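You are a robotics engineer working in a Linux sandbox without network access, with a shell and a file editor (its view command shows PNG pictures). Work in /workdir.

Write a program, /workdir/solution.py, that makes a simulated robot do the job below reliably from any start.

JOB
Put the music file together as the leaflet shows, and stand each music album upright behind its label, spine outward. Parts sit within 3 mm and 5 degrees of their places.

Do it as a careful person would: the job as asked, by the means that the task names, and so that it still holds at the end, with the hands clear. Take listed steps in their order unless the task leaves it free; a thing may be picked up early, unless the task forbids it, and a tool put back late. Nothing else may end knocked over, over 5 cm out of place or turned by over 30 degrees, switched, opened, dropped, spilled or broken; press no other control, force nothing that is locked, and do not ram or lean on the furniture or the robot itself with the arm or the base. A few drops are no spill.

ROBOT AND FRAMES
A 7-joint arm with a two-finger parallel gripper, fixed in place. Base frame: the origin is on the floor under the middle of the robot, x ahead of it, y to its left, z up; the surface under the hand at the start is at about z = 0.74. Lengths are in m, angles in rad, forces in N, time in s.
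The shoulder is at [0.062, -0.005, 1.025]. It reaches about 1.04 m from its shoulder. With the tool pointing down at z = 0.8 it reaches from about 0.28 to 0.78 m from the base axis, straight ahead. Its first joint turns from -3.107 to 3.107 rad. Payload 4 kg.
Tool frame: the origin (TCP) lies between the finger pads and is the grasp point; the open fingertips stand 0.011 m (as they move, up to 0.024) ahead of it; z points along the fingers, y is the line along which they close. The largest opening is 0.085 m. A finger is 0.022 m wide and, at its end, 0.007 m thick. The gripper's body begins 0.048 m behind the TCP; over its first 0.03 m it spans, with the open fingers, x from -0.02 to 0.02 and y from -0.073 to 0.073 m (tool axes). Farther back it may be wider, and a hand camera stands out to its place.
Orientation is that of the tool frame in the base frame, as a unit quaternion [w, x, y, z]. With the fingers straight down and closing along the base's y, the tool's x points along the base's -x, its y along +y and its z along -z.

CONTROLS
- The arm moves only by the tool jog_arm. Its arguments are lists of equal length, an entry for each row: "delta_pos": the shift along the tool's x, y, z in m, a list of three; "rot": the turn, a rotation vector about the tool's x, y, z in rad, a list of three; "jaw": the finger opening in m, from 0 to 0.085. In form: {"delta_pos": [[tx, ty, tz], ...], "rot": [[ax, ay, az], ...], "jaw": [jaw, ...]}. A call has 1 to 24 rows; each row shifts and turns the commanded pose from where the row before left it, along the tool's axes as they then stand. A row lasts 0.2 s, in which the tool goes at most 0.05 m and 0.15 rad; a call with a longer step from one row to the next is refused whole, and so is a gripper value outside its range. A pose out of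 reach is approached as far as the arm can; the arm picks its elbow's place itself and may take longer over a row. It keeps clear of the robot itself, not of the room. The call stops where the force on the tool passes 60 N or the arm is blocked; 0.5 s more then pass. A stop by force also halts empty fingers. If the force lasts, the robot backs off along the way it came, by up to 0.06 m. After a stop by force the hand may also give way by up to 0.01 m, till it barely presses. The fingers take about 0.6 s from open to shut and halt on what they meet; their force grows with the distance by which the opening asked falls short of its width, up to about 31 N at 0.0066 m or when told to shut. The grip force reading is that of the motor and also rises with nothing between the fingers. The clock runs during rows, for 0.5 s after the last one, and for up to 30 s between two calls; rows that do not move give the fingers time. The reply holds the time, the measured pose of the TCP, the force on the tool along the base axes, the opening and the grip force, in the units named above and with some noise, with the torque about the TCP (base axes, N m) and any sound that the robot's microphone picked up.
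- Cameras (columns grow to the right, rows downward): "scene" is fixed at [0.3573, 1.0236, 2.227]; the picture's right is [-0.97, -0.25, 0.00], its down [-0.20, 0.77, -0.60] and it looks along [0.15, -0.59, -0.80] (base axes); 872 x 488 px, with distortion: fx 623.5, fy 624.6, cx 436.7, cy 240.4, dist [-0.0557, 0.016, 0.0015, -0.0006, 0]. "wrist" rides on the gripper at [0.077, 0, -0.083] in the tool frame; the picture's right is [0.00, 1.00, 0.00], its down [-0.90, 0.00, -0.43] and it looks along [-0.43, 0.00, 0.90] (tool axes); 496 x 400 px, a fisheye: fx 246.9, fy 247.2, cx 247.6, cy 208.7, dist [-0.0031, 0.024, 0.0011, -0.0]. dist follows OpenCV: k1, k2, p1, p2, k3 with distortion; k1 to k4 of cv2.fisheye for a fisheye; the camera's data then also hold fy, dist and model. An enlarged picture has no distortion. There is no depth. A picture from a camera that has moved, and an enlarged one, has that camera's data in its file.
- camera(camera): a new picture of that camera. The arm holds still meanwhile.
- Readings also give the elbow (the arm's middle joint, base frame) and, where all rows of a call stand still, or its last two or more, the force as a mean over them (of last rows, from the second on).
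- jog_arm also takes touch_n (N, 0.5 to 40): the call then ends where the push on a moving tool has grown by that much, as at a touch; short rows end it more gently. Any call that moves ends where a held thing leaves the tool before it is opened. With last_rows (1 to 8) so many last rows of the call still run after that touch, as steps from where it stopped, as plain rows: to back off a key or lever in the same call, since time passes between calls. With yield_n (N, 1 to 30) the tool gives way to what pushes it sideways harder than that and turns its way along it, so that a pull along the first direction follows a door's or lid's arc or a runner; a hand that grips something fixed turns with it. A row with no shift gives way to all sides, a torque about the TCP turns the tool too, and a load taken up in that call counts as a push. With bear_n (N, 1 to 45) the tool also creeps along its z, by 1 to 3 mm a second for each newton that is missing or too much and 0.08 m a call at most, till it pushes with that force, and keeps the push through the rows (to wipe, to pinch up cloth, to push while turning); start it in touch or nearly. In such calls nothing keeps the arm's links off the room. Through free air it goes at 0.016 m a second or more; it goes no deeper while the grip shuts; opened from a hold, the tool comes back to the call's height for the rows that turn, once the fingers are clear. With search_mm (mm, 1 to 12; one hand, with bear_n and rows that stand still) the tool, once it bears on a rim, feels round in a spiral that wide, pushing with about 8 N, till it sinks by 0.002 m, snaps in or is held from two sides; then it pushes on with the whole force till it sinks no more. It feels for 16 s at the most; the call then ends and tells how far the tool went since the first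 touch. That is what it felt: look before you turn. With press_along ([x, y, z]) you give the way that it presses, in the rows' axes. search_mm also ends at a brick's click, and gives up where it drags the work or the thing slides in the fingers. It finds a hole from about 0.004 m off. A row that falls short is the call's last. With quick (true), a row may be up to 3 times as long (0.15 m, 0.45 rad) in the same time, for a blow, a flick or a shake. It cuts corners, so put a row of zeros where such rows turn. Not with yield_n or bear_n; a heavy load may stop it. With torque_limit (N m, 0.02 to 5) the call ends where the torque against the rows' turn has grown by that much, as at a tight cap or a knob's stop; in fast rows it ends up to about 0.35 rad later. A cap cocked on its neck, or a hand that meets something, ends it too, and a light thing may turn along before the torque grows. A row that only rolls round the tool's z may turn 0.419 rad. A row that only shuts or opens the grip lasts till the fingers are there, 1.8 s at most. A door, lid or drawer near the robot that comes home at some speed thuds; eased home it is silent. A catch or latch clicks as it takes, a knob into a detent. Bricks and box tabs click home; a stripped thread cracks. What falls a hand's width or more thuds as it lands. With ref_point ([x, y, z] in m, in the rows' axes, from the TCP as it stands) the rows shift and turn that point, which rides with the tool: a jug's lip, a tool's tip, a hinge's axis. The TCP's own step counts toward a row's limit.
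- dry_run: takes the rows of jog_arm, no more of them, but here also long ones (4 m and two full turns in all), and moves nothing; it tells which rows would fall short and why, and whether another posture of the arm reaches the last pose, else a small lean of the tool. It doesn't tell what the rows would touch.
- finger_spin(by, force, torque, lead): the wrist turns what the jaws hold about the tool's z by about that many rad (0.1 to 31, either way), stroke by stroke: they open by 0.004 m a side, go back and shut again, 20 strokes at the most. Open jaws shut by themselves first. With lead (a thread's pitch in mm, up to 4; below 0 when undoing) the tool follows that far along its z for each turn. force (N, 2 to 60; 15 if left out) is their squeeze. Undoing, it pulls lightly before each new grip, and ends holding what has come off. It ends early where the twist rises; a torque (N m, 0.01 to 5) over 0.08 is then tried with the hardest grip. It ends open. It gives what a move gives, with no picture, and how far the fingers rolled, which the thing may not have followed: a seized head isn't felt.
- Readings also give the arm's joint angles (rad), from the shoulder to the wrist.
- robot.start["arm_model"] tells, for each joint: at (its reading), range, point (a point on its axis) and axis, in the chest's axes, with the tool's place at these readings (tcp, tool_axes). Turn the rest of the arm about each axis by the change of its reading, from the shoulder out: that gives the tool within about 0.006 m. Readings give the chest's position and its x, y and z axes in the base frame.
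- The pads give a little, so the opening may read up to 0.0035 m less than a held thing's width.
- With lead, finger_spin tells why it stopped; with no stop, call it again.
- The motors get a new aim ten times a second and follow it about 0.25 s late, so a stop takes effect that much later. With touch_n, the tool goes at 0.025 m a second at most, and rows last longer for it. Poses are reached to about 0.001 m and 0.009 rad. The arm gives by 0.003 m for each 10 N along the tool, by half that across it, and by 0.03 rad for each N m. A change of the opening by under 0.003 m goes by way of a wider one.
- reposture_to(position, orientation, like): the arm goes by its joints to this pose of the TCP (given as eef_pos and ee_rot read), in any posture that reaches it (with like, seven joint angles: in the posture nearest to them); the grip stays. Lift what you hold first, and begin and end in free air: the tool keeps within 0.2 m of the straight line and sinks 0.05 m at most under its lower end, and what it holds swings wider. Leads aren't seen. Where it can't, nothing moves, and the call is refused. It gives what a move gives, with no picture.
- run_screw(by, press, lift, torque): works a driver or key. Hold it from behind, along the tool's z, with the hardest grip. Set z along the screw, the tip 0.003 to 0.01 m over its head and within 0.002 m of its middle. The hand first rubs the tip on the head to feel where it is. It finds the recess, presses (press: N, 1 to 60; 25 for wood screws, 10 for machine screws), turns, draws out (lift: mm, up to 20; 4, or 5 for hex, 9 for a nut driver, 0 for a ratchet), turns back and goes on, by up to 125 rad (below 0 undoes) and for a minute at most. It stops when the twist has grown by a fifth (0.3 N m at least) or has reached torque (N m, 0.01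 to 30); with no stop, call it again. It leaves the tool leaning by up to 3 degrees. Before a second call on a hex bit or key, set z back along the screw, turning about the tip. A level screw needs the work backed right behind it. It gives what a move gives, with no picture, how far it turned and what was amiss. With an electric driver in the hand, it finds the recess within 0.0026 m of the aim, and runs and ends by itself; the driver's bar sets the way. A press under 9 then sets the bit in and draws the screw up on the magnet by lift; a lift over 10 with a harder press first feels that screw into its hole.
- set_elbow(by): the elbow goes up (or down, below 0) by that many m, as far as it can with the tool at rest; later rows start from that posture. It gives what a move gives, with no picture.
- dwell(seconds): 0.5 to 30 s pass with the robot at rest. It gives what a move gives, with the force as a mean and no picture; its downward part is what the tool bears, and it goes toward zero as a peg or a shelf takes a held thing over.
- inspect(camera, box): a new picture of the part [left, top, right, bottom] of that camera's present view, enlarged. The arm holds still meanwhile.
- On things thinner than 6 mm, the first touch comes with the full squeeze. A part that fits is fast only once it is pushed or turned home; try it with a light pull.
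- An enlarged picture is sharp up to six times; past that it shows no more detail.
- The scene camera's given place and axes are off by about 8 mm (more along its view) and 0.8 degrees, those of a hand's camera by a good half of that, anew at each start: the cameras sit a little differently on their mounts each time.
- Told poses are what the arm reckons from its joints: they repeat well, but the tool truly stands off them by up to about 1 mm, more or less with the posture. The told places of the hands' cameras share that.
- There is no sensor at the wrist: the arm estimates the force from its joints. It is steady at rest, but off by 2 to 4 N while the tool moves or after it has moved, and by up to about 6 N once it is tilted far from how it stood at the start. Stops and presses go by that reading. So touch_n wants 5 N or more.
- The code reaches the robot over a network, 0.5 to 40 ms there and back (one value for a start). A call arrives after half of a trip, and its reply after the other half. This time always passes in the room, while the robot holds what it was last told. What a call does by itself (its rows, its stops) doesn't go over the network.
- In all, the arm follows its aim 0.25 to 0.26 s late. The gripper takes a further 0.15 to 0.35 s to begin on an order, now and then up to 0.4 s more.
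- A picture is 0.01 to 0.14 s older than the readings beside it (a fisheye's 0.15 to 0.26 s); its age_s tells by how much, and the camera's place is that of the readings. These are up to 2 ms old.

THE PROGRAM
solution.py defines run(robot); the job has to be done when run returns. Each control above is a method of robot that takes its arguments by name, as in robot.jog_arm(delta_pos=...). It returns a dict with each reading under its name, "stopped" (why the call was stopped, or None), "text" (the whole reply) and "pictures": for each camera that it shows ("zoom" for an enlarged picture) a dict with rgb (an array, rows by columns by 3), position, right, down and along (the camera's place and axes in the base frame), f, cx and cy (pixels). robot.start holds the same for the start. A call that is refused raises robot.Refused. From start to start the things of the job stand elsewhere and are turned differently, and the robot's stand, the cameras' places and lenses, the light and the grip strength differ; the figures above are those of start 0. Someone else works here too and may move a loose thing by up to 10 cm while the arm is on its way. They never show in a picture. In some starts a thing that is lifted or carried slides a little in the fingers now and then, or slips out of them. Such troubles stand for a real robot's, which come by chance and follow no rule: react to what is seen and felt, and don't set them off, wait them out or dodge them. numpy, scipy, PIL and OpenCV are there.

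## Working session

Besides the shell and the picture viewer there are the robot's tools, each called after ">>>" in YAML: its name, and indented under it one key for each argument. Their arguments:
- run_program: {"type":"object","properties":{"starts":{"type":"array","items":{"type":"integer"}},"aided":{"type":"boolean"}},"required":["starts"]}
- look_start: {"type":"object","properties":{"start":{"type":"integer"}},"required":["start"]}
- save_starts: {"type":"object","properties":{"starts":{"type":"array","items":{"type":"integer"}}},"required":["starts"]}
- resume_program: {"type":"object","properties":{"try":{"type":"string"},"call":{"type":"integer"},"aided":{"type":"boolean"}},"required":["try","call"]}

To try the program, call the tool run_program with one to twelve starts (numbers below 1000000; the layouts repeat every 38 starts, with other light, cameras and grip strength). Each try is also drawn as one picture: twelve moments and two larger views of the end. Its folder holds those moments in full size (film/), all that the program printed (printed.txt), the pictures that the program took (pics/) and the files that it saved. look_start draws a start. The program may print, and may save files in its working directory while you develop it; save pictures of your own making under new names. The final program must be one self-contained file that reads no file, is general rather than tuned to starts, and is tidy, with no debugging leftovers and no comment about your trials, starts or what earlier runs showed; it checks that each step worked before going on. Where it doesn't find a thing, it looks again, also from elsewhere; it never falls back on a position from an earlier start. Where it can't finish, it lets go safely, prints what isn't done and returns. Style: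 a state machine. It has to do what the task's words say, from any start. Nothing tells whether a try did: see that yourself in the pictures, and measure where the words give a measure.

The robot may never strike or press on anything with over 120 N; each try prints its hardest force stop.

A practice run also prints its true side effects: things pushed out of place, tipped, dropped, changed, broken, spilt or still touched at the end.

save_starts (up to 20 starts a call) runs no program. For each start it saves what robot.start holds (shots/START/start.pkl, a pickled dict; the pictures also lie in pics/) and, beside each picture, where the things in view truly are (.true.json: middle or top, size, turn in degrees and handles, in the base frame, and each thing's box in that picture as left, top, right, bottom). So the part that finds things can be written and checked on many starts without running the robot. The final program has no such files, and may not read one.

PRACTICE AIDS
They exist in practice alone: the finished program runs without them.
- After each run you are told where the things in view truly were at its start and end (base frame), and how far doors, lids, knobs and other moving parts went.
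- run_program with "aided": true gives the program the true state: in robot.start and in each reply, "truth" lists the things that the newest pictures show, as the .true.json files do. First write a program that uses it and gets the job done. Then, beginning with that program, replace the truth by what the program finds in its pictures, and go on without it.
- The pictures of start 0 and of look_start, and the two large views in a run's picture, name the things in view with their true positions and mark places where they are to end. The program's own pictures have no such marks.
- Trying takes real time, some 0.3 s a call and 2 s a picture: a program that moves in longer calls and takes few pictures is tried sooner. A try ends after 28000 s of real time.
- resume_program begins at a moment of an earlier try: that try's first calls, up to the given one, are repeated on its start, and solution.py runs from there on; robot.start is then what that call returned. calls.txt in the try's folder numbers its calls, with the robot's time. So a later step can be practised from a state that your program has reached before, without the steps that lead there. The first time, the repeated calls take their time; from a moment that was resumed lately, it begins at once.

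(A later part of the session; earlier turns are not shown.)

```bash
cd /workdir; sed -n 600,812p dev/s/e_job.py; cat dev/m.py; awk '{printf "%s:%s:%s ", $1,$2,substr($4,1,4)}' runs/047_start154/calls.txt | cut -c900-5200
```

```text
    def carry(self):
        """Bring the part high over the file, and look at both."""
        def above(x, y):
            return self.file @ shift(x, y - goal[1, 3], kind.carried - goal[2, 3]) @ goal @ inv(self.held)

        arm, kind, goal = self.arm, self.part.kind, self.part.goal
        self.lift()
        aside = (inv(self.file) @ arm.aim)[1, 3]
        if kind in (WALL, STANDING) and abs(aside) > 130:
            arm.move(arm.reachable(above(-55, np.sign(aside) * 110)), step=35, rest=0)
        for _ in range(3):
            back = {TAG: -25, STANDING: -110}.get(kind, -30)
            arm.move(arm.reachable(above(back, goal[1, 3])), step=35)
            if self.track_file([self.look_at_file()]) < 8:
                break
        self.require_hold()
        return State.INSERT

    def hover(self, pose):
        """Hold the part just over its slot and take the last look at both."""
        self.bring(pose, step=25)
        if self.track_file([self.look_at_file()]) > 8:
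            raise Trouble("the file has moved")
        self.check_hold()

    def insert(self):
        arm, part = self.arm, self.part
        {MIRROR: self.insert_panel, WALL: self.insert_divider, TAG: self.insert_label,
         STANDING: self.insert_album}[part.kind](part.goal)
        arm.grip(part.kind.release)
        part.pose = self.file @ part.goal
        arm.rise(part.pose[2, 3] + part.kind.shape.size[2] + 32, step=15, rest=0)
        return State.CHECK

    def insert_panel(self, goal):
        """Tilt one corner into its rail, level the panel into the other, and slide it down."""
        def path(height, corner=77.5, tilt=0.0, back=0.0):
            for lean in np.arange(0, 12, 0.25):
                pose = (self.file @ shift(82.8 - back, 0, 137) @ pitch(-lean) @ yaw(heading(goal))
                        @ shift(corner, 0, height - 137) @ pitch(tilt) @ shift(x=-77.5))
                if self.arm.stretch(pose @ inv(self.held)) < Arm.FARTHEST + 5:
                    break
            return pose

        def levelling(height):
            slope = max(0, height - 131) / 155
            return path(min(height, 131), push - 10 * slope, np.degrees(slope))

        self.hover(path(155, 75.5, 5.5, 15))
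        across = self.file[:3, 0]
        self.bring(path(150, 75.5, 5.5))
        self.enter(lambda height: path(height, 75.5, 5.5), 142, 130, across)
        for push in (79.2, 80.5, 82):       # lightly against the first rail's wall, to clear the other
            with contextlib.suppress(Stuck):
                self.enter(levelling, 143, 129, across)
                break
        else:
            raise Stuck("it does not go into its second rail")
        self.bring(path(122), step=2)
        self.bring(*map(path, (105, 85, 60)), touch=14)
        self.seat(path, FILE_FLOOR)

    def insert_divider(self, goal):
        """Tilt the front corner between the front ribs, then level it into the rear ones."""
        def path(height, corner=-77.0, tilt=0.0):
            return self.file @ shift(corner, goal[1, 3], height) @ pitch(-tilt) @ shift(x=78.5)

        self.hover(path(110, -85, 8))
        across = self.file[:3, 1]
        self.bring(path(101, -82, 8), path(95, -74.7, 8), step=20)
        self.enter(lambda height: path(height, -74.7, 8), 90, 77, across, 0.7 * self.file[:3, 0])
        self.bring(path(72), step=2, turn=1.7)
        self.enter(path, 66, 52, across)
        self.seat(path, FILE_FLOOR)

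    def find_pocket(self):
        """The front wall's edges lie close together; a sharp view past the held label tells them apart."""
        view, solids = self.look_in_hand(), self.solids()
        fits = [fit(FILE, self.file @ shift(x, y), [view], (2, 2, 0, 0, 0, 0.1), solids=solids)
                for x in np.arange(-9, 9.1, 1.5) for y in (0, -1.5, 1.5)]
        pose, support = max(fits, key=lambda found: found[1] - distance(found[0], self.file) / 100)
        if support > 0.65:
            self.file = pose

    def insert_label(self, goal):
        """Lay the label against the front wall and slide it down its pocket."""
        def path(height, back=0.0):
            return self.file @ shift(-84.3 - back, goal[1, 3], height) @ yaw(90)

        self.hover(path(97, 8))
        self.find_pocket()
        self.bring(path(84, 3), path(83.5), step=4)
        self.enter(lambda height: path(min(height, 83.5)), 83, 72, self.file[:3, 1])
        clear_of_wall = 113 - inv(self.held)[2, 3]
        self.bring(path(max(52, clear_of_wall), 0.6), step=10)

    def insert_album(self, goal):
        def path(height):
            return self.file @ shift(z=height - FILE_FLOOR) @ goal

        self.arm.move(self.arm.reachable(shift(x=-12) @ path(STANDING.carried) @ inv(self.held)), rest=0)
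        self.bring(shift(x=-12) @ path(185), path(158), step=25)
        self.seat(path, FILE_FLOOR)

    # ---- checking and mending

    def view_from_both_sides(self, part):
        views = []
        back, lean = {STANDING: (130, 38), TAG: (66, 20)}.get(part.kind, (44, 20))
        heads = [(x, y, 222) for x in (-80, 80) for y in (-71, 71) if part.kind is STANDING]
        for side in (-55, 55):
            x, y, z = apply(part.goal, (0, side, part.kind.shape.size[2] + 95))
            goal = self.file @ shift(x - back + (0, 20, -15)[part.troubles % 3], y, z) @ pointing(lean)
            self.arm.rise(goal[2, 3], rest=0)
            self.arm.move(self.arm.reachable(goal))
            views.append(self.look_at_file(*heads))
        self.track_file(views)
        return views

    def verify(self, part, views):
        """Measure a part in the file. It is done if it sits in its place."""
        shape, goal = part.kind.shape, self.file @ part.goal
        solids = self.solids(but=part)
        scans = [Scan(shape, goal @ shift(z=dz), views, (4, 14), (-2, -1, 0, 1, 2), 0.75,
                      part.paint(), solids) for dz in (0, 3, 7, 12, 18, 26)]
        guesses = sorted((scan.best() for scan in scans), key=lambda found: -found[1])[:3]
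        fits = [(*fit(shape, guess, views, (2, 2, 2, 0, 0.5, 1), radii=(1.0, 0.8), solids=solids), score)
                for guess, score in guesses]
        pose, support, score = max(fits, key=lambda found: found[1] + found[2] / 2)
        part.done = False
        if support < 0.5 or score < 0.1:
            raise Unseen("it does not show in its place")
        part.pose = pose
        part.done = self.seated(part)

    def seated(self, part):
        """Whether a part's foot is in its place; its top may lean across within the slot's play."""
        along, across, up = abs((inv(self.file @ part.goal) @ part.pose)[:3, 3])
        return along < 3 and across < 4.5 and up < 3

    def check(self):
        self.verify(self.part, self.view_from_both_sides(self.part))
        if not self.part.done:
            raise Stuck("it does not sit in its place")
        return State.CHOOSE

    def review(self):
        """Look over the albums once more, since one may have nudged another."""
        self.reviews += 1
        albums = sorted((part for part in self.parts if part.kind is STANDING),
                        key=lambda part: abs(part.goal[1, 3]))
        views = self.view_from_both_sides(albums[0])
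        for self.part in albums:
            self.verify(self.part, views)
        self.part = None
        settled = all(part.done for part in albums)
        return State.FINISH if settled or self.reviews > 4 else State.CHOOSE

    def put_back(self):
        """Stand the held part in its holder again, to grip it afresh."""
        arm, part = self.arm, self.part
        self.lift()
        height = self.file[2, 3] + part.kind.carried - part.home[2, 3]
        arm.move(arm.reachable(shift(z=height) @ part.home @ inv(self.held)), step=35)
        self.check_hold()
        (self.set_down if part.kind is TAG else self.ease_down)(part.home)
        return State.WITHDRAW

    # ---- a part that has fallen

    def holder(self, *names):
        """The pose of the holder in which parts of these names stood at first."""
        firsts = [part.first for part in self.parts if part.kind.name in names and part.first is not None]
        x, y, _ = np.mean([first[:3, 3] for first in firsts], 0)
        return shift(x, y, self.file[2, 3]) @ yaw(np.median([heading(first) for first in firsts]))

    def rack_pose(self):
        return self.holder(MIRROR.name, WALL.name) if self.rack is None else self.rack

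    def surroundings(self):
        """All that is known to stand on the mat, but for the fallen part."""
        strip = [(STRIP, part.first) for part in self.parts if part.kind is TAG and part.first is not None]
        block = self.holder(LYING.name)
        return self.solids() + strip + [(FILE, self.file), (RACK, self.rack_pose()), (BOOK_BLOCK, block)]

    def room(self, tool, hand):
        """How far the hand at this pose keeps over all that stands on the mat."""
        at_ease = self.arm.at_ease(tool, 58.5 if self.part.kind is TAG else 100)
        return self.relief.clearance(tool, hand) if at_ease else -np.inf

    def first_place(self, places, held, hand):
        return next((place for place in places if self.room(place @ inv(held), hand) > 1
                     and self.arm.attains(place @ inv(held))), None)

    def slots(self):
        """The free places in the part's holder, each facing all the ways in which it may stand."""
        kind = self.part.kind
        if kind is STANDING:
            return self.album_slots[::-1]
        homes = [part.home for part in self.parts if part.kind is kind and (part.done or part is self.part)]
        homes.sort(key=lambda home: -distance(home, self.file))
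        return [home @ yaw(turn) for home in homes for turn in ((0,) if kind is WALL else (0, 180))]

    def fly_to(self, places):
        """Carry the fallen part to just over the first place that has room."""
        place = self.first_place(places, self.held, hand_points(self.arm.opening + 10))
        if place is None:
            raise Stuck("the hand has no room to put it down")
        self.travel(shift(z=self.part.kind.sunk + 55) @ place @ inv(self.held))
        return place

    def stand_fallen(self):
import sys,glob,cv2,os,numpy as np
sys.path.insert(0,'/workdir/dev'); from mont import mont
def picmap(run):
    calls=[int(l.split()[0]) for l in open(f'/workdir/runs/{run}/calls.txt') if 'inspect' in l or 'camera' in l]
    pics=sorted((f for f in glob.glob(f'/workdir/runs/{run}/pics/*.png') if int(os.path.basename(f).split('_')[0])>0),key=lambda f:int(os.path.basename(f).split('_')[0]))
    assert len(calls)==len(pics),(len(calls),len(pics))
    return dict(zip(calls,pics))
if __name__=='__main__':
    run,out,cols,scale=sys.argv[1:5]
    ims=[]; M=picmap(run)
    for n in sys.argv[5:]:
        im=cv2.imread(M[int(n)])
        im=(255*(im/255)**0.8).astype(np.uint8)
        s=float(scale)*496/im.shape[1]; im=cv2.resize(im,None,fx=s,fy=s,interpolation=cv2.INTER_AREA); cv2.putText(im,n,(3,16),0,0.6,(0,255,255),2); ims.append(im)
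    mont(ims,f'/workdir/pics/{out}.png',int(cols))
70:129.1:jog_ 71:130.0:jog_ 72:130.8:repo 73:131.9:jog_ 74:132.0:insp 75:133.3:jog_ 76:133.3:insp 77:134.9:jog_ 78:134.9:insp 79:136.5:jog_ 80:136.5:insp 81:143.8:jog_ 82:145.1:jog_ 83:145.2:insp 84:147.1:jog_ 85:147.1:insp 86:148.3:jog_ 87:151.2:jog_ 88:154.6:jog_ 89:154.6:insp 90:154.7:insp 91:156.0:jog_ 92:156.0:insp 93:156.1:insp 94:157.3:jog_ 95:158.8:jog_ 96:159.9:jog_ 97:161.0:jog_ 98:162.2:jog_ 99:163.3:jog_ 100:164.4:jog_ 101:165.6:jog_ 102:167.1:jog_ 103:168.2:jog_ 104:169.3:jog_ 105:170.4:jog_ 106:171.6:jog_ 107:172.7:jog_ 108:173.8:jog_ 109:174.9:jog_ 110:176.7:jog_ 111:180.1:jog_ 112:182.5:jog_ 113:185.4:jog_ 114:186.5:jog_ 115:188.3:jog_ 116:189.2:jog_ 117:192.5:jog_ 118:192.5:insp 119:194.1:jog_ 120:194.1:insp 121:195.1:jog_ 122:197.6:repo 123:198.9:jog_ 124:198.9:insp 125:200.5:jog_ 126:200.5:insp 127:203.5:jog_ 128:204.8:jog_ 129:204.8:insp 130:206.8:jog_ 131:206.8:insp 132:208.0:jog_ 133:210.9:jog_ 134:212.6:jog_ 135:213.9:jog_ 136:214.0:insp 137:214.0:insp 138:215.6:jog_ 139:215.6:insp 140:215.7:insp 141:217.0:jog_ 142:218.5:jog_ 143:219.7:jog_ 144:220.8:jog_ 145:221.9:jog_ 146:223.0:jog_ 147:224.2:jog_ 148:225.3:jog_ 149:226.4:jog_ 150:229.5:jog_ 151:231.1:jog_ 152:232.2:jog_ 153:233.3:jog_ 154:234.5:jog_ 155:235.6:jog_ 156:236.7:jog_ 157:237.8:jog_ 158:239.0:jog_ 159:241.1:jog_ 160:243.8:jog_ 161:245.0:jog_ 162:246.3:jog_ 163:247.2:jog_ 164:248.5:jog_ 165:248.6:insp 166:250.1:jog_ 167:250.1:insp 168:252.9:jog_ 169:254.8:repo 170:256.1:jog_ 171:256.1:insp 172:257.6:jog_ 173:257.6:insp 174:260.7:jog_ 175:261.8:jog_ 176:261.8:insp 177:263.7:jog_ 178:263.8:insp 179:264.9:jog_ 180:267.8:jog_ 181:269.6:jog_ 182:271.5:jog_ 183:271.6:insp 184:271.6:insp 185:273.2:jog_ 186:273.2:insp 187:273.2:insp 188:274.6:jog_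 189:276.1:jog_ 190:277.2:jog_ 191:278.4:jog_ 192:279.5:jog_ 193:280.6:jog_ 194:281.7:jog_ 195:282.9:jog_ 196:284.0:jog_ 197:287.3:jog_ 198:288.8:jog_ 199:289.9:jog_ 200:291.1:jog_ 201:292.2:jog_ 202:293.3:jog_ 203:294.4:jog_ 204:295.6:jog_ 205:296.7:jog_ 206:298.8:jog_ 207:300.7:jog_ 208:300.7:insp 209:303.8:jog_ 210:306.5:jog_ 211:306.6:insp 212:308.7:jog_ 213:312.2:jog_ 214:313.5:jog_ 215:314.2:jog_ 216:315.9:jog_ 217:317.1:jog_ 218:318.0:repo 219:319.3:jog_ 220:319.3:insp 221:320.8:jog_ 222:320.8:insp 223:323.8:jog_ 224:325.0:jog_ 225:326.1:jog_ 226:327.8:jog_ 227:328.9:jog_ 228:331.8:repo 229:333.5:jog_ 230:333.5:insp 231:333.6:insp 232:335.7:repo 233:336.9:jog_ 234:336.9:insp 235:336.9:insp 236:338.8:repo 237:339.9:jog_ 238:339.9:insp 239:340.0:insp 240:342.1:repo 241:343.3:jog_ 242:343.3:insp 243:343.3:insp 244:345.1:repo 245:346.2:jog_ 246:346.2:insp 247:346.3:insp 248:354.4:repo 249:356.2:jog_ 250:356.2:insp 251:357.7:jog_ 252:357.7:insp 253:360.7:jog_ 254:366.2:jog_ 255:367.6:jog_ 256:369.3:jog_ 257:371.1:jog_ 258:372.6:repo 259:374.0:jog_ 260:374.0:insp 261:375.5:jog_ 262:375.6:insp 263:378.6:jog_ 264:384.1:jog_ 265:385.5:jog_ 266:387.2:jog_ 267:388.4:jog_ 268:390.9:repo 269:393.3:jog_ 270:393.3:insp 271:393.3:insp 272:395.1:repo 273:396.2:jog_ 274:396.2:insp 275:396.2:insp 276:398.3:repo 277:399.4:jog_ 278:399.4:insp 279:399.5:insp 280:401.5:repo 281:402.7:jog_ 282:402.7:insp 283:402.7:insp 284:404.5:repo 285:405.6:jog_ 286:405.6:insp 287:405.7:insp 288:415.1:repo 289:416.4:jog_ 290:416.4:insp 291:417.9:jog_ 292:417.9:insp 293:420.9:jog_ 294:426.4:jog_ 295:427.8:jog_ 296:429.6:jog_ 297:430.7:jog_ 298:431.5:repo 299:432.8:jog_ 300:432.8:insp 301:434.3:jog_ 302:434.3:insp 303:437.3:jog_ 304:442.9:jog_ 305:444.3:jog_ 306:446.0:jog_ 307:447.3:jog_ 308:449.6:repo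 309:451.7:jog_ 310:451.8:insp 311:451.8:insp 312:453.6:repo 313:454.7:jog_ 314:454.7:insp 315:454.8:insp 316:456.7:repo 317:457.8:jog_ 318:457.9:insp 319:457.9:insp 320:459.9:repo 321:461.1:jog_ 322:461.1:insp 323:461.1:insp 324:462.8:repo 325:463.9:jog_ 326:463.9:insp 327:464.0:insp 328:472.8:repo 329:474.6:jog_ 330:474.6:insp 331:476.1:jog_ 332:476.1:insp 333:479.1:jog_ 334:484.6:jog_ 335:485.8:jog_ 336:487.5:jog_ 337:488.6:jog_ 338:489.4:repo 339:490.7:jog_ 340:490.7:insp 341:492.2:jog_ 342:492.2:insp 343:495.2:jog_ 344:500.7:jog_ 345:501.9:jog_ 346:503.6:jog_ 347:504.7:jog_ 348:507.7:repo 349:509.7:jog_ 350:509.7:insp 351:509.7:insp 352:511.9:repo 353:513.0:jog_ 354:513.1:insp 355:513.1:insp 356:515.0:repo 357:516.1:jog_ 358:516.2:i
```

```bash
cd /workdir; awk '{printf "%s:%s:%s ", $1,$2,substr($4,1,4)}' runs/047_start154/calls.txt | cut -c600-950; echo; python3 dev/m.py 047_start154 a154 5 0.62 63 66 69 74 76 78 80 83 85 124 126 129 131 171 173 176 178 184 187 208 211 220 222 230 234; grep -n insp runs/047_start154/calls.txt | head -40 | cut -d: -f1 | tr '\n' ' '; echo; awk 'NR>735 && NR<830 {printf "%s:%s:%s ", $1,$2,substr($4,1,4)}' runs/047_start149/calls.txt
```

```text
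48:87.0:repo 49:88.1:jog_ 50:88.1:insp 51:88.1:insp 52:89.5:repo 53:90.7:jog_ 54:90.7:insp 55:90.7:insp 56:111.1:repo 57:112.7:jog_ 58:112.8:insp 59:114.1:jog_ 60:114.1:insp 61:117.9:jog_ 62:119.0:jog_ 63:119.0:insp 64:121.0:jog_ 65:121.0:insp 66:122.2:jog_ 67:125.5:jog_ 68:126.7:jog_ 69:127.4:jog_ 70:129.1:jog_ 71:130.0:jog_ 72:130.8:repo 73:131.9:

12 16 20 24 28 32 36 39 42 43 46 47 50 51 54 55 58 60 63 65 74 76 78 80 83 85 89 90 92 93 118 120 124 126 129 131 136 137 139 140 
736:1060.6:jog_ 737:1060.6:insp 738:1060.6:insp 739:1062.5:repo 740:1063.7:jog_ 741:1063.7:insp 742:1063.7:insp 743:1065.4:repo 744:1066.5:jog_ 745:1066.5:insp 746:1066.6:insp 747:1069.5:repo 748:1071.2:jog_ 749:1071.2:insp 750:1072.6:jog_ 751:1072.6:insp 752:1073.4:jog_ 753:1077.5:repo 754:1079.2:jog_ 755:1079.3:insp 756:1079.3:insp 757:1080.7:repo 758:1081.8:jog_ 759:1081.8:insp 760:1081.9:insp 761:1083.9:repo 762:1085.0:jog_ 763:1085.0:insp 764:1085.0:insp 765:1087.0:repo 766:1088.1:jog_ 767:1088.1:insp 768:1088.1:insp 769:1089.7:repo 770:1090.8:jog_ 771:1090.8:insp 772:1090.8:insp 773:1094.4:repo 774:1096.3:jog_ 775:1096.3:insp 776:1100.2:repo 777:1102.0:jog_ 778:1102.0:insp 779:1102.0:insp 780:1103.4:repo 781:1104.5:jog_ 782:1104.5:insp 783:1104.6:insp 784:1106.5:repo 785:1107.6:jog_ 786:1107.6:insp 787:1107.6:insp 788:1109.5:repo 789:1110.6:jog_ 790:1110.6:insp 791:1110.6:insp 792:1112.6:repo 793:1113.8:jog_ 794:1113.8:insp 795:1113.8:insp 796:1116.7:repo 797:1118.8:jog_ 798:1118.8:insp 799:1120.2:jog_ 800:1120.2:insp 801:1121.0:jog_ 802:1125.7:repo 803:1127.4:jog_ 804:1127.4:insp 805:1127.4:insp 806:1129.1:repo 807:1130.2:jog_ 808:1130.2:insp 809:1130.3:insp 810:1132.4:repo 811:1133.5:jog_ 812:1133.5:insp 813:1133.5:insp 814:1135.6:repo 815:1136.7:jog_ 816:1136.7:insp 817:1136.8:insp 818:1138.6:repo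 819:1139.7:jog_ 820:1139.7:insp 821:1139.7:insp 822:1142.6:repo 823:1144.5:jog_ 824:1144.5:insp 825:1145.8:jog_ 826:1145.8:insp 827:1146.6:jog_ 828:1150.6:repo 829:1152.3:jog_ Traceback (most recent call last):
  File "/workdir/dev/m.py", line 12, in <module>
    im=cv2.imread(M[int(n)])
                  ~^^^^^^^^
KeyError: 66
```

```bash
cd /workdir; cat dev/s/d_arm.py | sed -n 1,260p; cat dev/r.py
```

```text
# ---------------------------------------------------------------- moving

class Trouble(Exception):
    """A step did not work out."""


class Blocked(Trouble):
    """The hand or the held part met something."""


class Short(Blocked):
    """The arm does not get to a pose along a straight line."""


class Dropped(Trouble):
    """The held part has left the fingers."""


class Slid(Trouble):
    """The held part no longer hangs in the fingers as it has to."""


class Stuck(Trouble):
    """The part does not go into its place, and may have turned in the fingers."""


class Unseen(Trouble):
    """A thing does not show where it was looked for."""


def fingertip(opening):
    """How far the fingertips stand ahead of the tool's origin."""
    return 24 - 13 * ((opening - 10) / 75) ** 2


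def hand_points(opening, gap=False):
    """Points that fill the fingers, maybe the gap too, the gripper, the wrist and the camera."""
    half, tip = opening / 2, fingertip(opening)
    inner = 0 if gap else half
    boxes = [((-11, inner, tip - 20), (11, half + 9, tip)), ((-12, inner, -20), (12, half + 16, tip - 20)),
             ((-21, half, -48), (21, half + 36, -17)), ((-23, 0, -110), (23, 74, -46)),
             ((-46, 0, -330), (46, 46, -85)), ((40, 0, -115), (102, 26, -66))]
    grids = [np.meshgrid(*(np.linspace(a, b, 2 + int((b - a) / 7)) for a, b in zip(*box))) for box in boxes]
    points = np.concatenate([np.reshape(grid, (3, -1)).T for grid in grids])
    return np.r_[points, points * (1, -1, 1)]


def label_grips(label):
    """Poses of the tool with its fingertips round a fallen label, each with the width there."""
    ways = [(0, z) for z in (44, 38, 31, 24, 17, 11)] + [(2, 31)] + [(1, z) for z in (44, 31, 17)]
    leans = (0, 12, -12, 24, -24, 45, -45, 35, -35)
    for depth, (axis, z), lean in itertools.product((6, 3.5, 1, -1.4, -3.9), ways, leans):
        corner = depth + 11 * np.tan(np.radians(abs(lean)))     # of the pads, past the label's middle
        if abs(label[2, axis]) < 0.4 and corner > 0.9:
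            y = label[:3, axis] * (1 if label[1, axis] < 0 else -1)
            x = np.cross(y, (0, 0, -1)) / norm(y[:2])
            tip = frame(np.c_[x, y, np.cross(x, y)], apply(label, (0, 0, z))) @ pitch(lean)
            width = LABEL.size[axis]
            for turn in (0, 180):
                yield tip @ shift(z=depth - fingertip(width)) @ yaw(turn), width


def board_grips(shape):
    """Ways to pinch a flat part at its rim, the surest first.

    Each is the tool's pose in the part's frame before the fingers shut, its pose once they have
    drawn the part straight, and the opening to come with.
    """
    points, grips = shape.skin(6000)[0], []
    body = hand_points(0)
    body = body[(abs(body[:, 1]) < 1) & (body[:, 2] < -40)]
    for lean in range(-90, 91, 15):
        across, _, along = apply(inv(pointing(lean)), points).T
        for x, depth in itertools.product(np.arange(across.min() + 9, across.max() - 9, 10), (28, 18, 11)):
            line = along[abs(across - x) < 3]
            pad = pointing(lean) @ shift(x, 0, line.min() + depth / 2)
            lever = abs(pad[0, 3]) + abs(x - across.mean())
            for turn in (0, 180):
                back = shift(z=depth / 2 - fingertip(20)) @ yaw(turn)
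                if np.ptp(line) < depth + 5 or shape.covers(apply(pad @ back, body), 8).any():
                    continue
                for askew in (0, 12, -12, 24, -24, 36, -36, 48, -48):
                    opening = round(shape.size[1] + 12 + depth * np.tan(np.radians(abs(askew))))
                    risk = 2 * abs(askew) - 1.5 * depth + lever / 5 + abs(lean - 20) / 5 + turn / 12
                    grips.append((risk, pad @ roll(askew) @ back, pad @ back, opening))
    return [grip[1:] for grip in sorted(grips, key=lambda grip: grip[0])]


class Relief:
    """How high some (shape, pose) solids stand over the mat, on a grid of 1 mm round a pose."""

    SIZE = 1400

    def __init__(self, middle, solids):
        self.grid = shift(self.SIZE / 2, self.SIZE / 2) @ inv(middle)
        heights = np.zeros((self.SIZE, self.SIZE), np.float32)
        tops = [apply(self.grid @ pose, [(x0, y0, z), (x1, y0, z), (x1, y1, z), (x0, y1, z)])
                for shape, pose in solids for (x0, y0, _), (x1, y1, z) in shape.boxes]
        for top in sorted(tops, key=lambda top: top[0, 2]):
            cv2.fillConvexPoly(heights, np.int32(top[:, 1::-1].round()), top[0, 2])
        self.heights = cv2.dilate(heights, np.ones((5, 5)))

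    def clearance(self, pose, points):
        points = apply(self.grid @ pose, points)
        x, y = np.clip(points[:, :2].round().astype(int), 0, self.SIZE - 1).T
        return (points[:, 2] - self.heights[x, y]).min()


class Arm:
    """Moves the tool through poses and keeps the latest readings."""

    FARTHEST, NEAREST = 722.0, 270.0

    def __init__(self, robot):
        self.robot = robot
        model = robot.start["arm_model"]
        chest = frame(np.transpose(robot.start["chest axes"]),
                      np.multiply(robot.start["chest position"], 1000))
        self.zero, self.limits = np.array(model["at"]), np.array(model["range"])
        self.pivots = apply(chest, np.multiply(model["point"], 1000))
        self.axes = np.array(model["axis"]) @ chest[:3, :3].T
        self.axes /= norm(self.axes, axis=1, keepdims=True)
        self.home = chest @ frame(Rotation.from_matrix(np.transpose(model["tool_axes"])).as_matrix(),
                                  np.multiply(model["tcp"], 1000))
        self.shoulder, self.wrist = self.pivots[1], apply(inv(self.home), self.pivots[5])
        self.upper_arm, self.forearm = norm(np.diff(self.pivots[1::2], axis=0), axis=1)
        self.jaw, self.holding = 85.0, False
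        self.read(robot.start)
        self.aim = self.pose

    def read(self, reply):
        w, x, y, z = reply["ee_rot"]
        self.pose = frame(Rotation.from_quat([x, y, z, w]).as_matrix(),
                          np.multiply(reply["eef_pos"], 1000))
        self.force = np.array(reply.get("mean force", reply["contact_force"]))
        self.opening = reply["gripper_width"] * 1000
        self.joints = np.array(reply["joint angles"])
        return reply

    def level(self):
        """Whether the fingers point ahead rather than down."""
        return leaning(self.aim) > 60

    def stretch(self, pose):
        return norm(apply(pose, self.wrist) - self.shoulder)

    def bend(self, pose):
        """The angle between the forearm and the fingers, with the elbow on top."""
        x, y, z = apply(pose, self.wrist) - self.shoulder
        reach = self.stretch(pose)
        cosine = (self.forearm ** 2 + reach ** 2 - self.upper_arm ** 2) / (2 * self.forearm * reach)
        slope = np.arcsin(z / reach) - np.arccos(np.clip(cosine, -1, 1))
        forearm = np.r_[np.cos(slope) * np.array([x, y]) / np.hypot(x, y), np.sin(slope)]
        return np.degrees(np.arccos(np.clip(forearm @ pose[:3, 2], -1, 1)))

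    def reachable(self, pose):
        """The pose, drawn back where it is too far, and moved off where the arm would meet itself."""
        for _ in range(200):
            wrist = apply(pose, self.wrist) - self.shoulder
            if norm(wrist) > self.FARTHEST:
                pose = shift(x=-2) @ pose
            elif norm(wrist - (0, 0, 420)) < 270:
                pose = shift(x=2) @ pose
            elif self.bend(pose) > 110:
                out = norm(wrist[:2])
                pose = (shift(*wrist[:2] * -2 / out) if out > 280 else shift(z=-2)) @ pose
            elif norm(wrist) < self.NEAREST:
                pose = shift(z=2) @ pose
            else:
                break
        return pose

    def at_ease(self, pose, most_lean):
        """Whether the arm works well at a pose: in reach, the fingers neither too flat nor turned back."""
        wrist = apply(pose, self.wrist) - self.shoulder
        return (norm(wrist[:2]) > 250 and self.NEAREST < norm(wrist) < self.FARTHEST - 15
                and leaning(pose) < most_lean and pose[0, 2] > -0.3)

    def attains(self, pose):
        """Whether the joints' ranges allow a pose."""
        return norm(untwist(inv(pose) @ self.forward(self.posture(pose)))) < 2

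    def forward(self, joints):
        """The tool's pose at these joint angles."""
        motion = np.eye(4)
        for pivot, axis, angle in zip(self.pivots, self.axes, joints - self.zero):
            motion = motion @ twist(np.r_[pivot, np.degrees(axis * angle)]) @ shift(*-pivot)
        return motion @ self.home

    def posture(self, goal):
        """Joint angles for a pose, with the elbow on top and the forearm hardly rolled."""
        def misses(joints):
            error = untwist(inv(goal) @ self.forward(joints))
            return np.r_[error[:3] / 5, error[3:], joints[2]]

        x, y, _ = apply(goal, self.wrist) - self.shoulder
        bearing, lean = np.arctan2(y, x), np.radians(leaning(goal))
        righting = Rotation.align_vectors([(0, 0, -1)], [goal[:3, 2]])[0].as_matrix()
        side = yaw(-np.degrees(bearing))[:3, :3] @ righting @ goal[:3, :3]
        spin = np.arctan2(side[0, 1], -side[1, 1])
        low, high = self.limits.T + ((0.04,), (-0.04,))
        start = np.clip([bearing, 0.3, 0, 1.5, 0, 1.4 - 1.5 * lean, spin], low, high)
        return least_squares(misses, start, bounds=(low, high), max_nfev=30).x

    def reposture(self, goal, joints):
        x, y, z, w = Rotation.from_matrix(goal[:3, :3]).as_quat()
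        reply = self.robot.reposture_to(position=(goal[:3, 3] / 1000).tolist(),
                                        orientation=[w, x, y, z], like=joints.tolist())
        self.settle(self.read(reply), goal)

    def swing(self, goal):
        """Go through free air by the joints, in one go or in two; failing that, in a straight line."""
        joints = self.posture(goal)
        between = (self.joints + joints) / 2
        halfway = self.forward(between)
        halfway[2, 3] = max(halfway[2, 3], min(goal[2, 3], self.aim[2, 3]))
        for legs in ([(goal, joints)], [(halfway, between), (goal, joints)]):
            with contextlib.suppress(self.robot.Refused):
                for leg in legs:
                    self.reposture(*leg)
                return
        self.move(goal)

    def move(self, *goals, step=45.0, turn=8.0, rest=2, touch=None):
        """Go along straight lines, by at most step and turn in each row, then rest some rows."""
        poses = [self.aim]
        for goal in goals:
            start = poses[-1]
            line, arc = goal[:3, 3] - start[:3, 3], untwist(inv(start) @ goal) * (0, 0, 0, 1, 1, 1)
            count = int(max(1, np.ceil(norm(line) / step - 1e-6), np.ceil(norm(arc) / turn - 1e-6)))
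            poses += [shift(*line * k / count) @ start @ twist(arc * k / count)
                      for k in range(1, count + 1)]
        poses += poses[-1:] * rest
        for first in range(0, len(poses) - 1, 24):
            batch = poses[first:first + 25]
            rows = np.array([untwist(inv(a) @ b) for a, b in zip(batch, batch[1:])])
            reply = self.robot.jog_arm(delta_pos=(rows[:, :3] / 1000).tolist(),
                                       rot=np.radians(rows[:, 3:]).tolist(),
                                       jaw=[self.jaw / 1000] * len(rows),
                                       **({"touch_n": touch} if touch else {}))
            self.settle(self.read(reply), batch[-1])

    def settle(self, reply, goal):
        arrived = not reply["stopped"] and distance(self.pose, goal) < 8
        self.aim = goal if arrived else self.pose
        if self.holding and (self.opening < 1.2 or "left the tool" in (reply["stopped"] or "")):
            self.holding = False
            raise Dropped("the part left the fingers")
        if not arrived:
            raise Blocked(reply["stopped"]) if reply["stopped"] else Short("the arm fell short")

    def grip(self, opening):
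        self.jaw, self.holding = min(opening, 85.0), False
        self.move(self.aim, rest=0)

    def rise(self, height, **options):
        """Go straight up to a height of the tool, drawing back as the arm's reach demands."""
        way = height - self.aim[2, 3]
        if way > 0.5:
            shares = np.linspace(0, 1, 2 + int(way / 45))[1:]
exec(open('/workdir/dev/t.py').read())
import json
def P(run,n,lens=np.zeros(7),w=20,balance=np.ones(3)):
    f=glob.glob(f'runs/{run}/pics/{n:03d}_[zw]*.json')[0]; d=json.load(open(f))
    d['rgb']=cv2.imread(f[:-4]+'png')[...,::-1]
    v=View(d,w,lens,balance); v.name=f'{run[-3:]} c{n}'; return v
def numbers(run): return sorted({int(os.path.basename(f).split('_')[0]) for f in glob.glob(f'runs/{run}/pics/*.json')})
def cal(run,file):
    ns=numbers(run)[4:10]; lens=np.zeros(7); views,poses=[],[]
    for n in ns:
        v=P(run,n,lens,85)
        scans=[Scan(FILE,file@shift(z=dz),[v],(15,15),np.arange(-3,4,1.5),1.25) for dz in (-10,-5,0,5,10)]
        g,_=max((s.best() for s in scans),key=lambda f:f[1]); p,su=fit(FILE,g,[v],(5,5,5,1,1,2),radii=(2,1.5,1,1))
        if su>.5: views.append(v); poses.append(p)
    F,su=calibrate(views,poses,lens)
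    white=np.median([v.sample(v.project(apply(F,(x,y,FILE_FLOOR))[None]))[0] for v in views for x in (-20,20) for y in (-25,25)],0)
    return F,lens,white.mean()/white
```

```bash
cd /workdir; python3 dev/m.py 047_start154 a154 5 0.62 58 63 65 74 76 80 124 126 129 131 171 173 176 178 184 187 208 211 220 222 230 234 250 252 262; awk 'NR>690 && NR<=736 {printf "%s:%s:%s ", $1,$2,substr($4,1,4)}' runs/047_start149/calls.txt
```

```text
691:998.2:repo 692:1001.1:repo 693:1003.7:repo 694:1004.8:jog_ 695:1004.8:insp 696:1006.2:jog_ 697:1006.2:insp 698:1008.9:jog_ 699:1010.2:jog_ 700:1012.8:jog_ 701:1012.8:insp 702:1016.3:jog_ 703:1017.6:jog_ 704:1019.3:jog_ 705:1019.3:insp 706:1019.4:insp 707:1020.7:jog_ 708:1022.6:jog_ 709:1029.0:jog_ 710:1031.8:jog_ 711:1033.2:jog_ 712:1034.4:jog_ 713:1035.3:jog_ 714:1037.1:jog_ 715:1037.1:insp 716:1038.7:jog_ 717:1038.7:insp 718:1039.6:jog_ 719:1042.2:repo 720:1043.7:jog_ 721:1043.7:insp 722:1045.1:jog_ 723:1045.1:insp 724:1047.0:jog_ 725:1047.7:jog_ 726:1049.4:jog_ 727:1052.4:repo 728:1054.5:jog_ 729:1054.5:insp 730:1054.5:insp 731:1056.3:repo 732:1057.5:jog_ 733:1057.5:insp 734:1057.5:insp 735:1059.5:repo 736:1060.6:jog_ 
```

View /workdir/pics/a154.png

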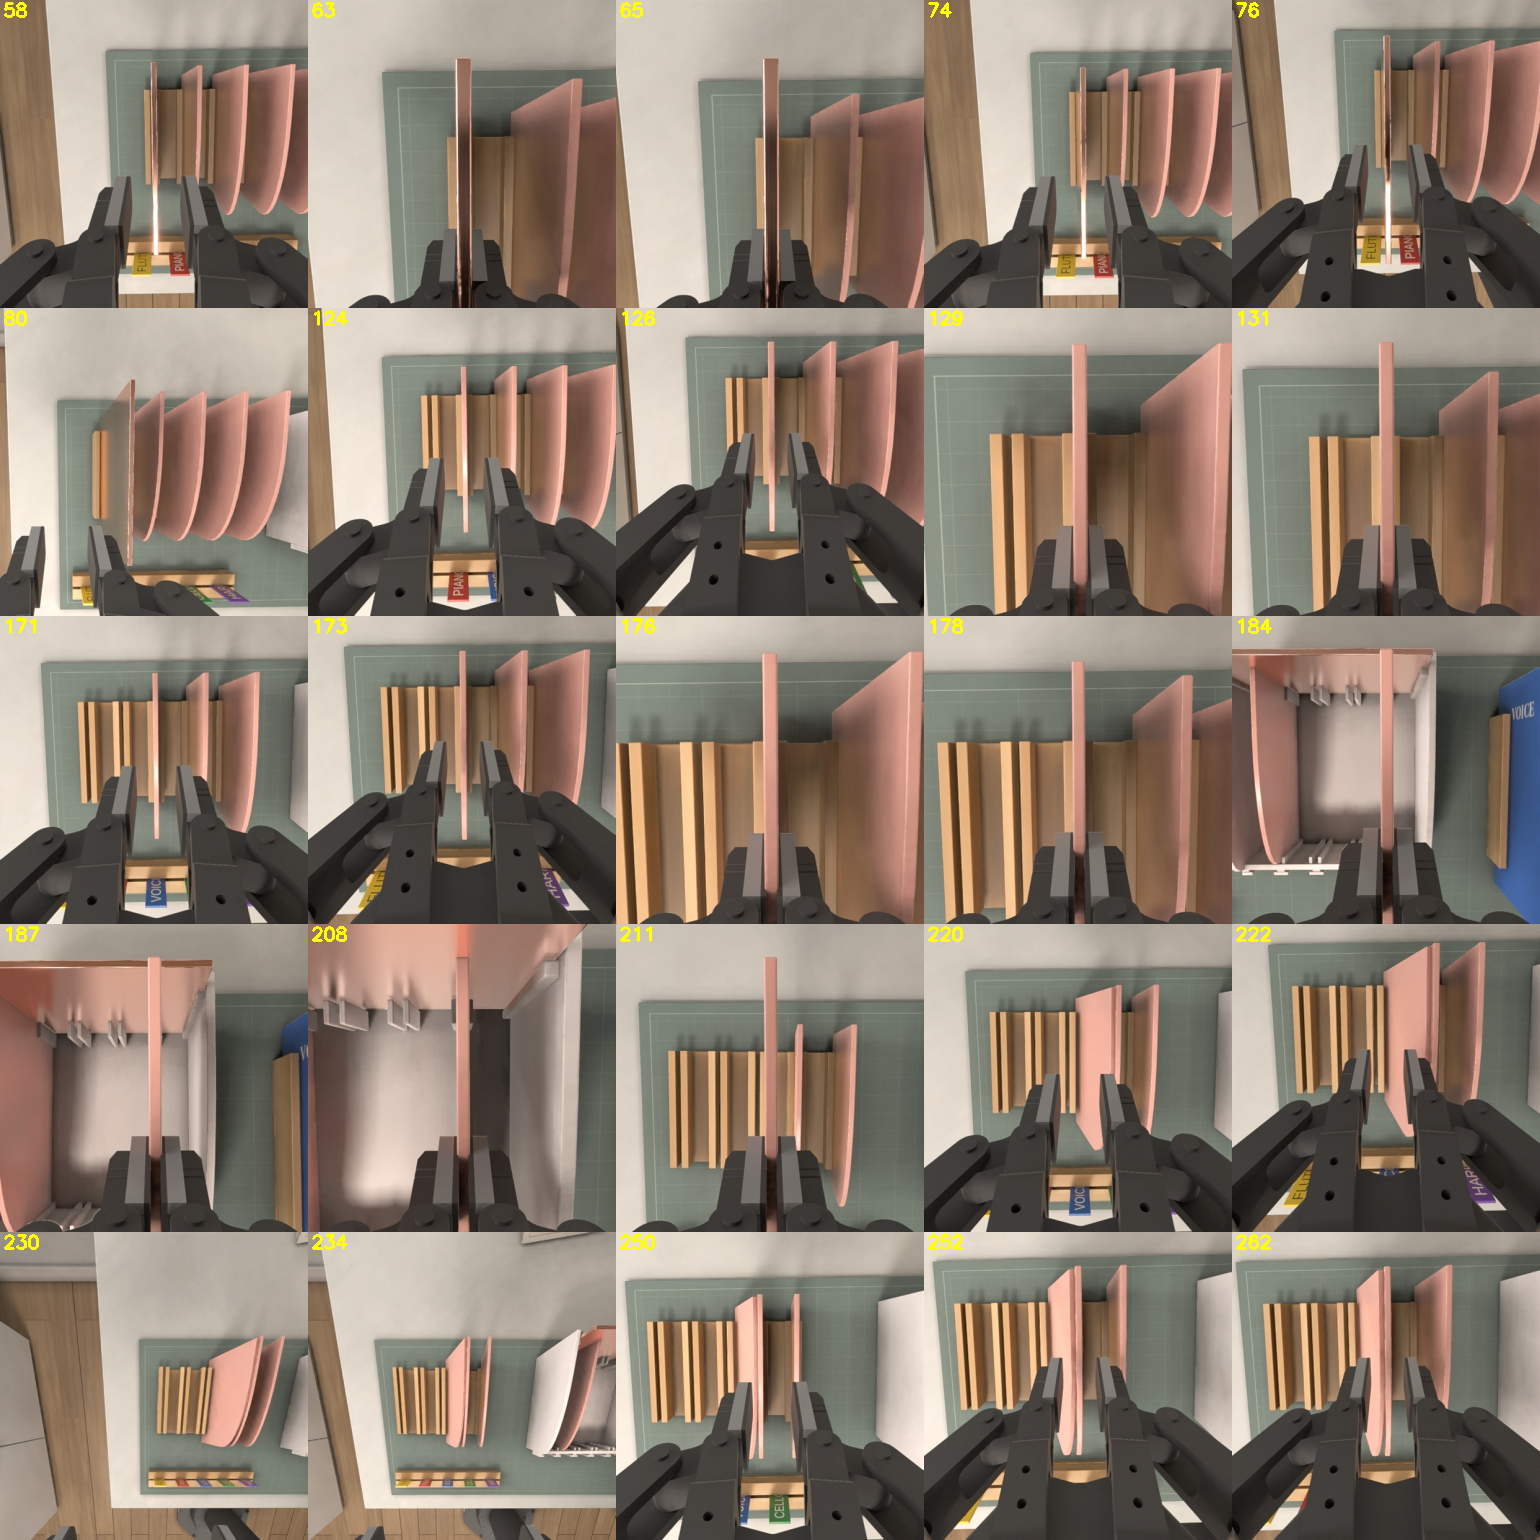

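```bash
cd /workdir; python3 dev/m.py 047_start149 a149 4 0.75 706 715 717 721 723 749 751 775; cat dev/t.py | head -20; grep -n "^def fit(" -A62 dev/s/c_vision.py; grep -n "^class Scan" -A75 dev/s/c_vision.py; grep -n "ALBUM_STANDING\|^RACK\|^ALBUM" -A3 dev/s/b_shapes.py
```

```text
import pickle,glob,time,sys,os
os.chdir('/workdir')
for f in sorted(glob.glob('dev/s/[a-c]_*.py')): exec(compile(open(f).read(),f,'exec'),globals()) if 0 else None
exec(compile(''.join(open(f).read() for f in sorted(glob.glob('dev/s/[a-e]_*.py'))),'sol','exec'),globals())
sys.path.insert(0,'dev'); from mont import mont
np.set_printoptions(precision=2,suppress=True,linewidth=200)
def load(f,lens):
    p=pickle.load(open(f if f.endswith('.pkl') else f+'.pkl','rb')); v=View(p['pic'],p['w']*1e3,lens,p.get('balance',np.ones(3))); v.truth=p['truth']; v.name=f; return v
def tr(v,name): return [t for t in v.truth if t['name']==name]
def overlay(v,items,z=2,solids=()):
    im=cv2.resize(v.image[...,::-1].clip(0,255).astype(np.uint8),None,fx=z,fy=z,interpolation=cv2.INTER_CUBIC)
    for sh,P in items:
        X=apply(P,sh.points); ok=v.shows(X,[(sh,P),*solids])
        for u,o in zip(v.project(X),ok):
            if abs(u).max()<5000: cv2.circle(im,(int(u[0]*z+z/2),int(u[1]*z+z/2)),1,(0,255,255) if o else (255,0,0),-1)
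    cv2.putText(im,v.name[-14:],(3,14),0,0.5,(0,255,255),1)
    return im
def pz(P): return np.r_[P[:3,3],heading(P)]
KINDS={'mirror panel':MIRROR,'divider':WALL,'label':TAG,'album':LYING}
def L(run,n):
221:def fit(shape, pose, views, sigmas, radii=(1.5, 1.0, 0.7), solids=()):
222-    """Refine a pose. Also gives the share of the edges in view that are where they should be."""
223-    values = np.zeros(6)
224-    for radius in radii:
225-        sets = [Matches(shape, pose @ twist(values), view, radius, solids) for view in views]
226-
227-        def misses(values):
228-            return np.concatenate([m.misses(pose @ twist(values)) / m.tolerance() for m in sets])
229-
230-        values = robust_solve(misses, np.concatenate([m.weight for m in sets]), values, sigmas)
231-    support = (abs(misses(values)) < 2.5).sum() / max(12, sum(m.expected for m in sets))
232-    return pose @ twist(values), support
233-
234-
235-def calibrate(views, poses, lens):
236-    """Find the camera's error from views of the file and its pose in each. Gives the true pose."""
237-    sigmas = np.r_[4, 4, 8, 0.7, 0.7, 0.7, 0.3, 9, 9, 9, 0, 0, 2, [0.3] * 3 * len(views)]
238-    values = np.r_[lens, np.zeros(len(sigmas) - 7)]
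239-    start = shift(*poses[0][:3, 3]) @ yaw(heading(poses[0]))
240-
241-    def placed(values):
242-        return [shift(*play) @ start @ twist(values[7:13]) for play in values[13:].reshape(-1, 3)]
243-
244-    def misses(values):
245-        return np.concatenate([m.misses(pose, values[:7]) / m.tolerance()
246-                               for m, pose in zip(sets, placed(values))])
247-
248-    for radius in (1.0, 1.0, 0.7):
249-        sets = [Matches(FILE, pose, view, radius) for view, pose in zip(views, poses)]
250-        for _ in range(2):
251-            values = robust_solve(misses, np.concatenate([m.weight for m in sets]) / 4, values, sigmas)
252-        lens[:], poses = values[:7], placed(values)
253-    support = (abs(misses(values)) < 2.5).sum() / max(1, sum(m.expected for m in sets))
254-    return start @ twist(values[7:13]), support
255-
256-
257-def end_evidence(shape, pose, view, drops, end, back, colour):
258-    """For each drop below the pose, how clearly the part's edge runs up to this end and stops."""
259-    def pixels(offset):
260-        return view.project(apply(pose, np.add(end, offset)) - drops[:, None] * (0, 0, 1))
261-
262-    def colours(steps, side):
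263-        return view.sample(tip[:, None] + back[:, None] * steps[:, None] + across[:, None] * side)
264-
265-    def contrast(a, b):
266-        difference = norm(a - b, axis=-1)
267-        return difference / (difference + 20)
268-
269-    def stripe(steps):
270-        half = shape.size[1] / 2
271-        sides = [np.max([contrast(colours(steps, side * inner), colours(steps, side * (half + 1.3)))
272-                         for inner in (0, half - 0.5)], 0) for side in (-1, 1)]
273-        return (np.minimum(*sides) * (likeness(colours(steps, 0), colour) if colour else 1)).mean(1)
274-
275-    tip = pixels((0, 0, 0))
276-    across, back = pixels((0, 1, 0)) - tip, pixels(back) - tip
277-    back /= norm(back, axis=1, keepdims=True)
278-    near, far = np.linspace(0.4, 1.4, 4), np.linspace(1.5, 6, 6)
279-    stops = [np.maximum(stripe(steps) - stripe(-steps) + 0.15, 0)
280-             for steps in (part * norm(across, axis=1).mean() for part in (near, far))]
281-    cut = np.mean([contrast(colours(np.array([2.0]), side), colours(np.array([-2.0]), side))[:, 0]
282-                   for side in np.array([-0.2, 0, 0.2]) * shape.size[1]], 0)
283-    return cut * np.sqrt(stops[0] * stops[1]) * view.contains(tip)
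85:class Scan:
86-    """Scores a shape at every shift within the plane of a pose, for several turns about its z."""
87-
88-    def __init__(self, shape, pose, views, span, turns, step, colour=None, solids=()):
89-        self.pose, self.views, self.step, self.colour = pose, views, step, colour
90-        self.solids, self.layers = solids, {}
91-        self.span = np.ceil(np.divide(span, step)).astype(int)
92-        outline = np.r_[shape.points, shape.painted, shape.bare]
93-        rim = np.max([abs(apply(yaw(turn), outline)[:, :2]).max(0) for turn in turns], 0)
94-        self.rim = (rim / step).astype(int) + 2
95-        self.scores, self.turns = np.zeros((2, *2 * self.span + 1), np.float32)
96-        for turn in turns:
97-            score = self.score(shape, yaw(turn))
98-            better = score > self.scores
99-            self.scores[better], self.turns[better] = score[better], turn
100-        self.layers.clear()
101-
102-    def places(self, span, height):
103-        xs, ys = np.mgrid[-span[0]:span[0] + 1, -span[1]:span[1] + 1] * self.step
104-        return apply(self.pose, np.stack([xs, ys, np.full(xs.shape, height)], -1))
105-
106-    def layer(self, height):
107-        """The pictures laid onto a plane: edge strength in eight directions, then the colour."""
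108-        height = round(height / self.step) * self.step
109-        if height in self.layers:
110-            return self.layers[height]
111-        points = self.places(self.span + self.rim, height)
112-        size, coarse = points.shape[:2], points[::4, ::4]
113-        edges, paint = np.zeros((8, *size), np.float32), np.ones(size, np.float32)
114-        seen = np.zeros(size, np.float32)
115-        for view in self.views:
116-            rays = coarse - view.camera()[:3, 3]
117-            shown = view.shows(coarse.reshape(-1, 3), self.solids).reshape(coarse.shape[:2])
118-            shown &= norm(rays[..., :2], axis=2) < -1.3 * rays[..., 2]
119-            if not shown.any():
120-                continue
121-            shown = shown.repeat(4, 0).repeat(4, 1)[:size[0], :size[1]]
122-            flat = cv2.remap(view.image, np.float32(view.project(points)), None, cv2.INTER_LINEAR)
123-            dx, dy = np.gradient(cv2.GaussianBlur(flat, (0, 0), 0.6), axis=(0, 1))
124-            xx, xy, yy = (dx * dx).sum(2), (dx * dy).sum(2), (dy * dy).sum(2)
125-            steep = [np.sqrt(np.maximum(xx * c * c + 2 * xy * c * s + yy * s * s, 0))
126-                     for c, s in np.float32([(np.cos(a), np.sin(a)) for a in np.arange(8) * np.pi / 8])]
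127-            for k in range(8):
128-                edges[k] += shown * np.maximum(steep[k] - steep[k - 4], 0) / (steep[k] + 8)
129-            if self.colour:
130-                paint = np.where(shown, np.minimum(paint, likeness(flat, self.colour)), paint)
131-            seen += shown
132-        lacking = np.maximum(min(2, len(self.views)) - seen, 0)
133-        shares = np.r_[edges + 0.15 * lacking, [paint * seen]] / (seen + lacking)
134-        self.layers[height] = np.uint8(255 * shares + 0.5)
135-        return self.layers[height]
136-
137-    def mean(self, points, channels):
138-        total = np.zeros(2 * self.span + 1, np.float32)
139-        for point, channel in zip(points, channels):
140-            x, y = self.rim + np.round(point[:2] / self.step).astype(int)
141-            total += self.layer(point[2])[channel, x:x + total.shape[0], y:y + total.shape[1]]
142-        return total / 255 / max(1, len(points))
143-
144-    def score(self, shape, turn):
145-        """High only where the edges on all sides show, and the colour fills the shape alone."""
146-        points, inward = apply(turn, shape.points), apply(turn, shape.inward)
147-        directions = np.round(np.arctan2(inward[:, 1], inward[:, 0]) * 8 / np.pi).astype(int) % 8
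148-        sides = [np.equal(shape.groups, group) for group in sorted(set(shape.groups))]
149-        score = np.exp(np.average([np.log(self.mean(points[side], directions[side]) + 0.05)
150-                                   for side in sides], 0, [side.sum() ** 0.5 for side in sides]))
151-        if self.colour:
152-            paint = self.mean(apply(turn, shape.painted), itertools.repeat(8))
153-            spill = self.mean(apply(turn, shape.bare), itertools.repeat(8))
154-            score = score * (0.1 + 0.9 * paint) * (1 - 0.7 * spill)
155-        return score
156-
157-    def best(self, taken=(), margin=12):
158-        """The best (pose, score) that keeps off the footprints of some (shape, pose) solids."""
159-        places, scores = self.places(self.span, 0), self.scores
160-        for shape, pose in taken:
158:RACK_GAPS = (-60, -20, 20, 60)
159-FILE = file_shape()
160-PANEL = slab_shape(155, 4, 160)
161-PANEL_ON_SIDE = slab_shape(160, 4, 155)
--
164:ALBUM_LYING = slab_shape(210, 14, 148)
165:ALBUM_STANDING = slab_shape(148, 14, 210)
166:RACK = rack_shape()
167-BOOK_BLOCK = book_block_shape()
168-OFF_MAT = off_mat_shape()           # round the file; wood out there is coloured like the plates
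169-STRIP = slab_shape(48, 36, 14)      # the piece of the label strip round one label's foot
--
175:ALBUM_COLOURS = ("red", "yellow", "green", "blue", "purple")
176-
177-
```

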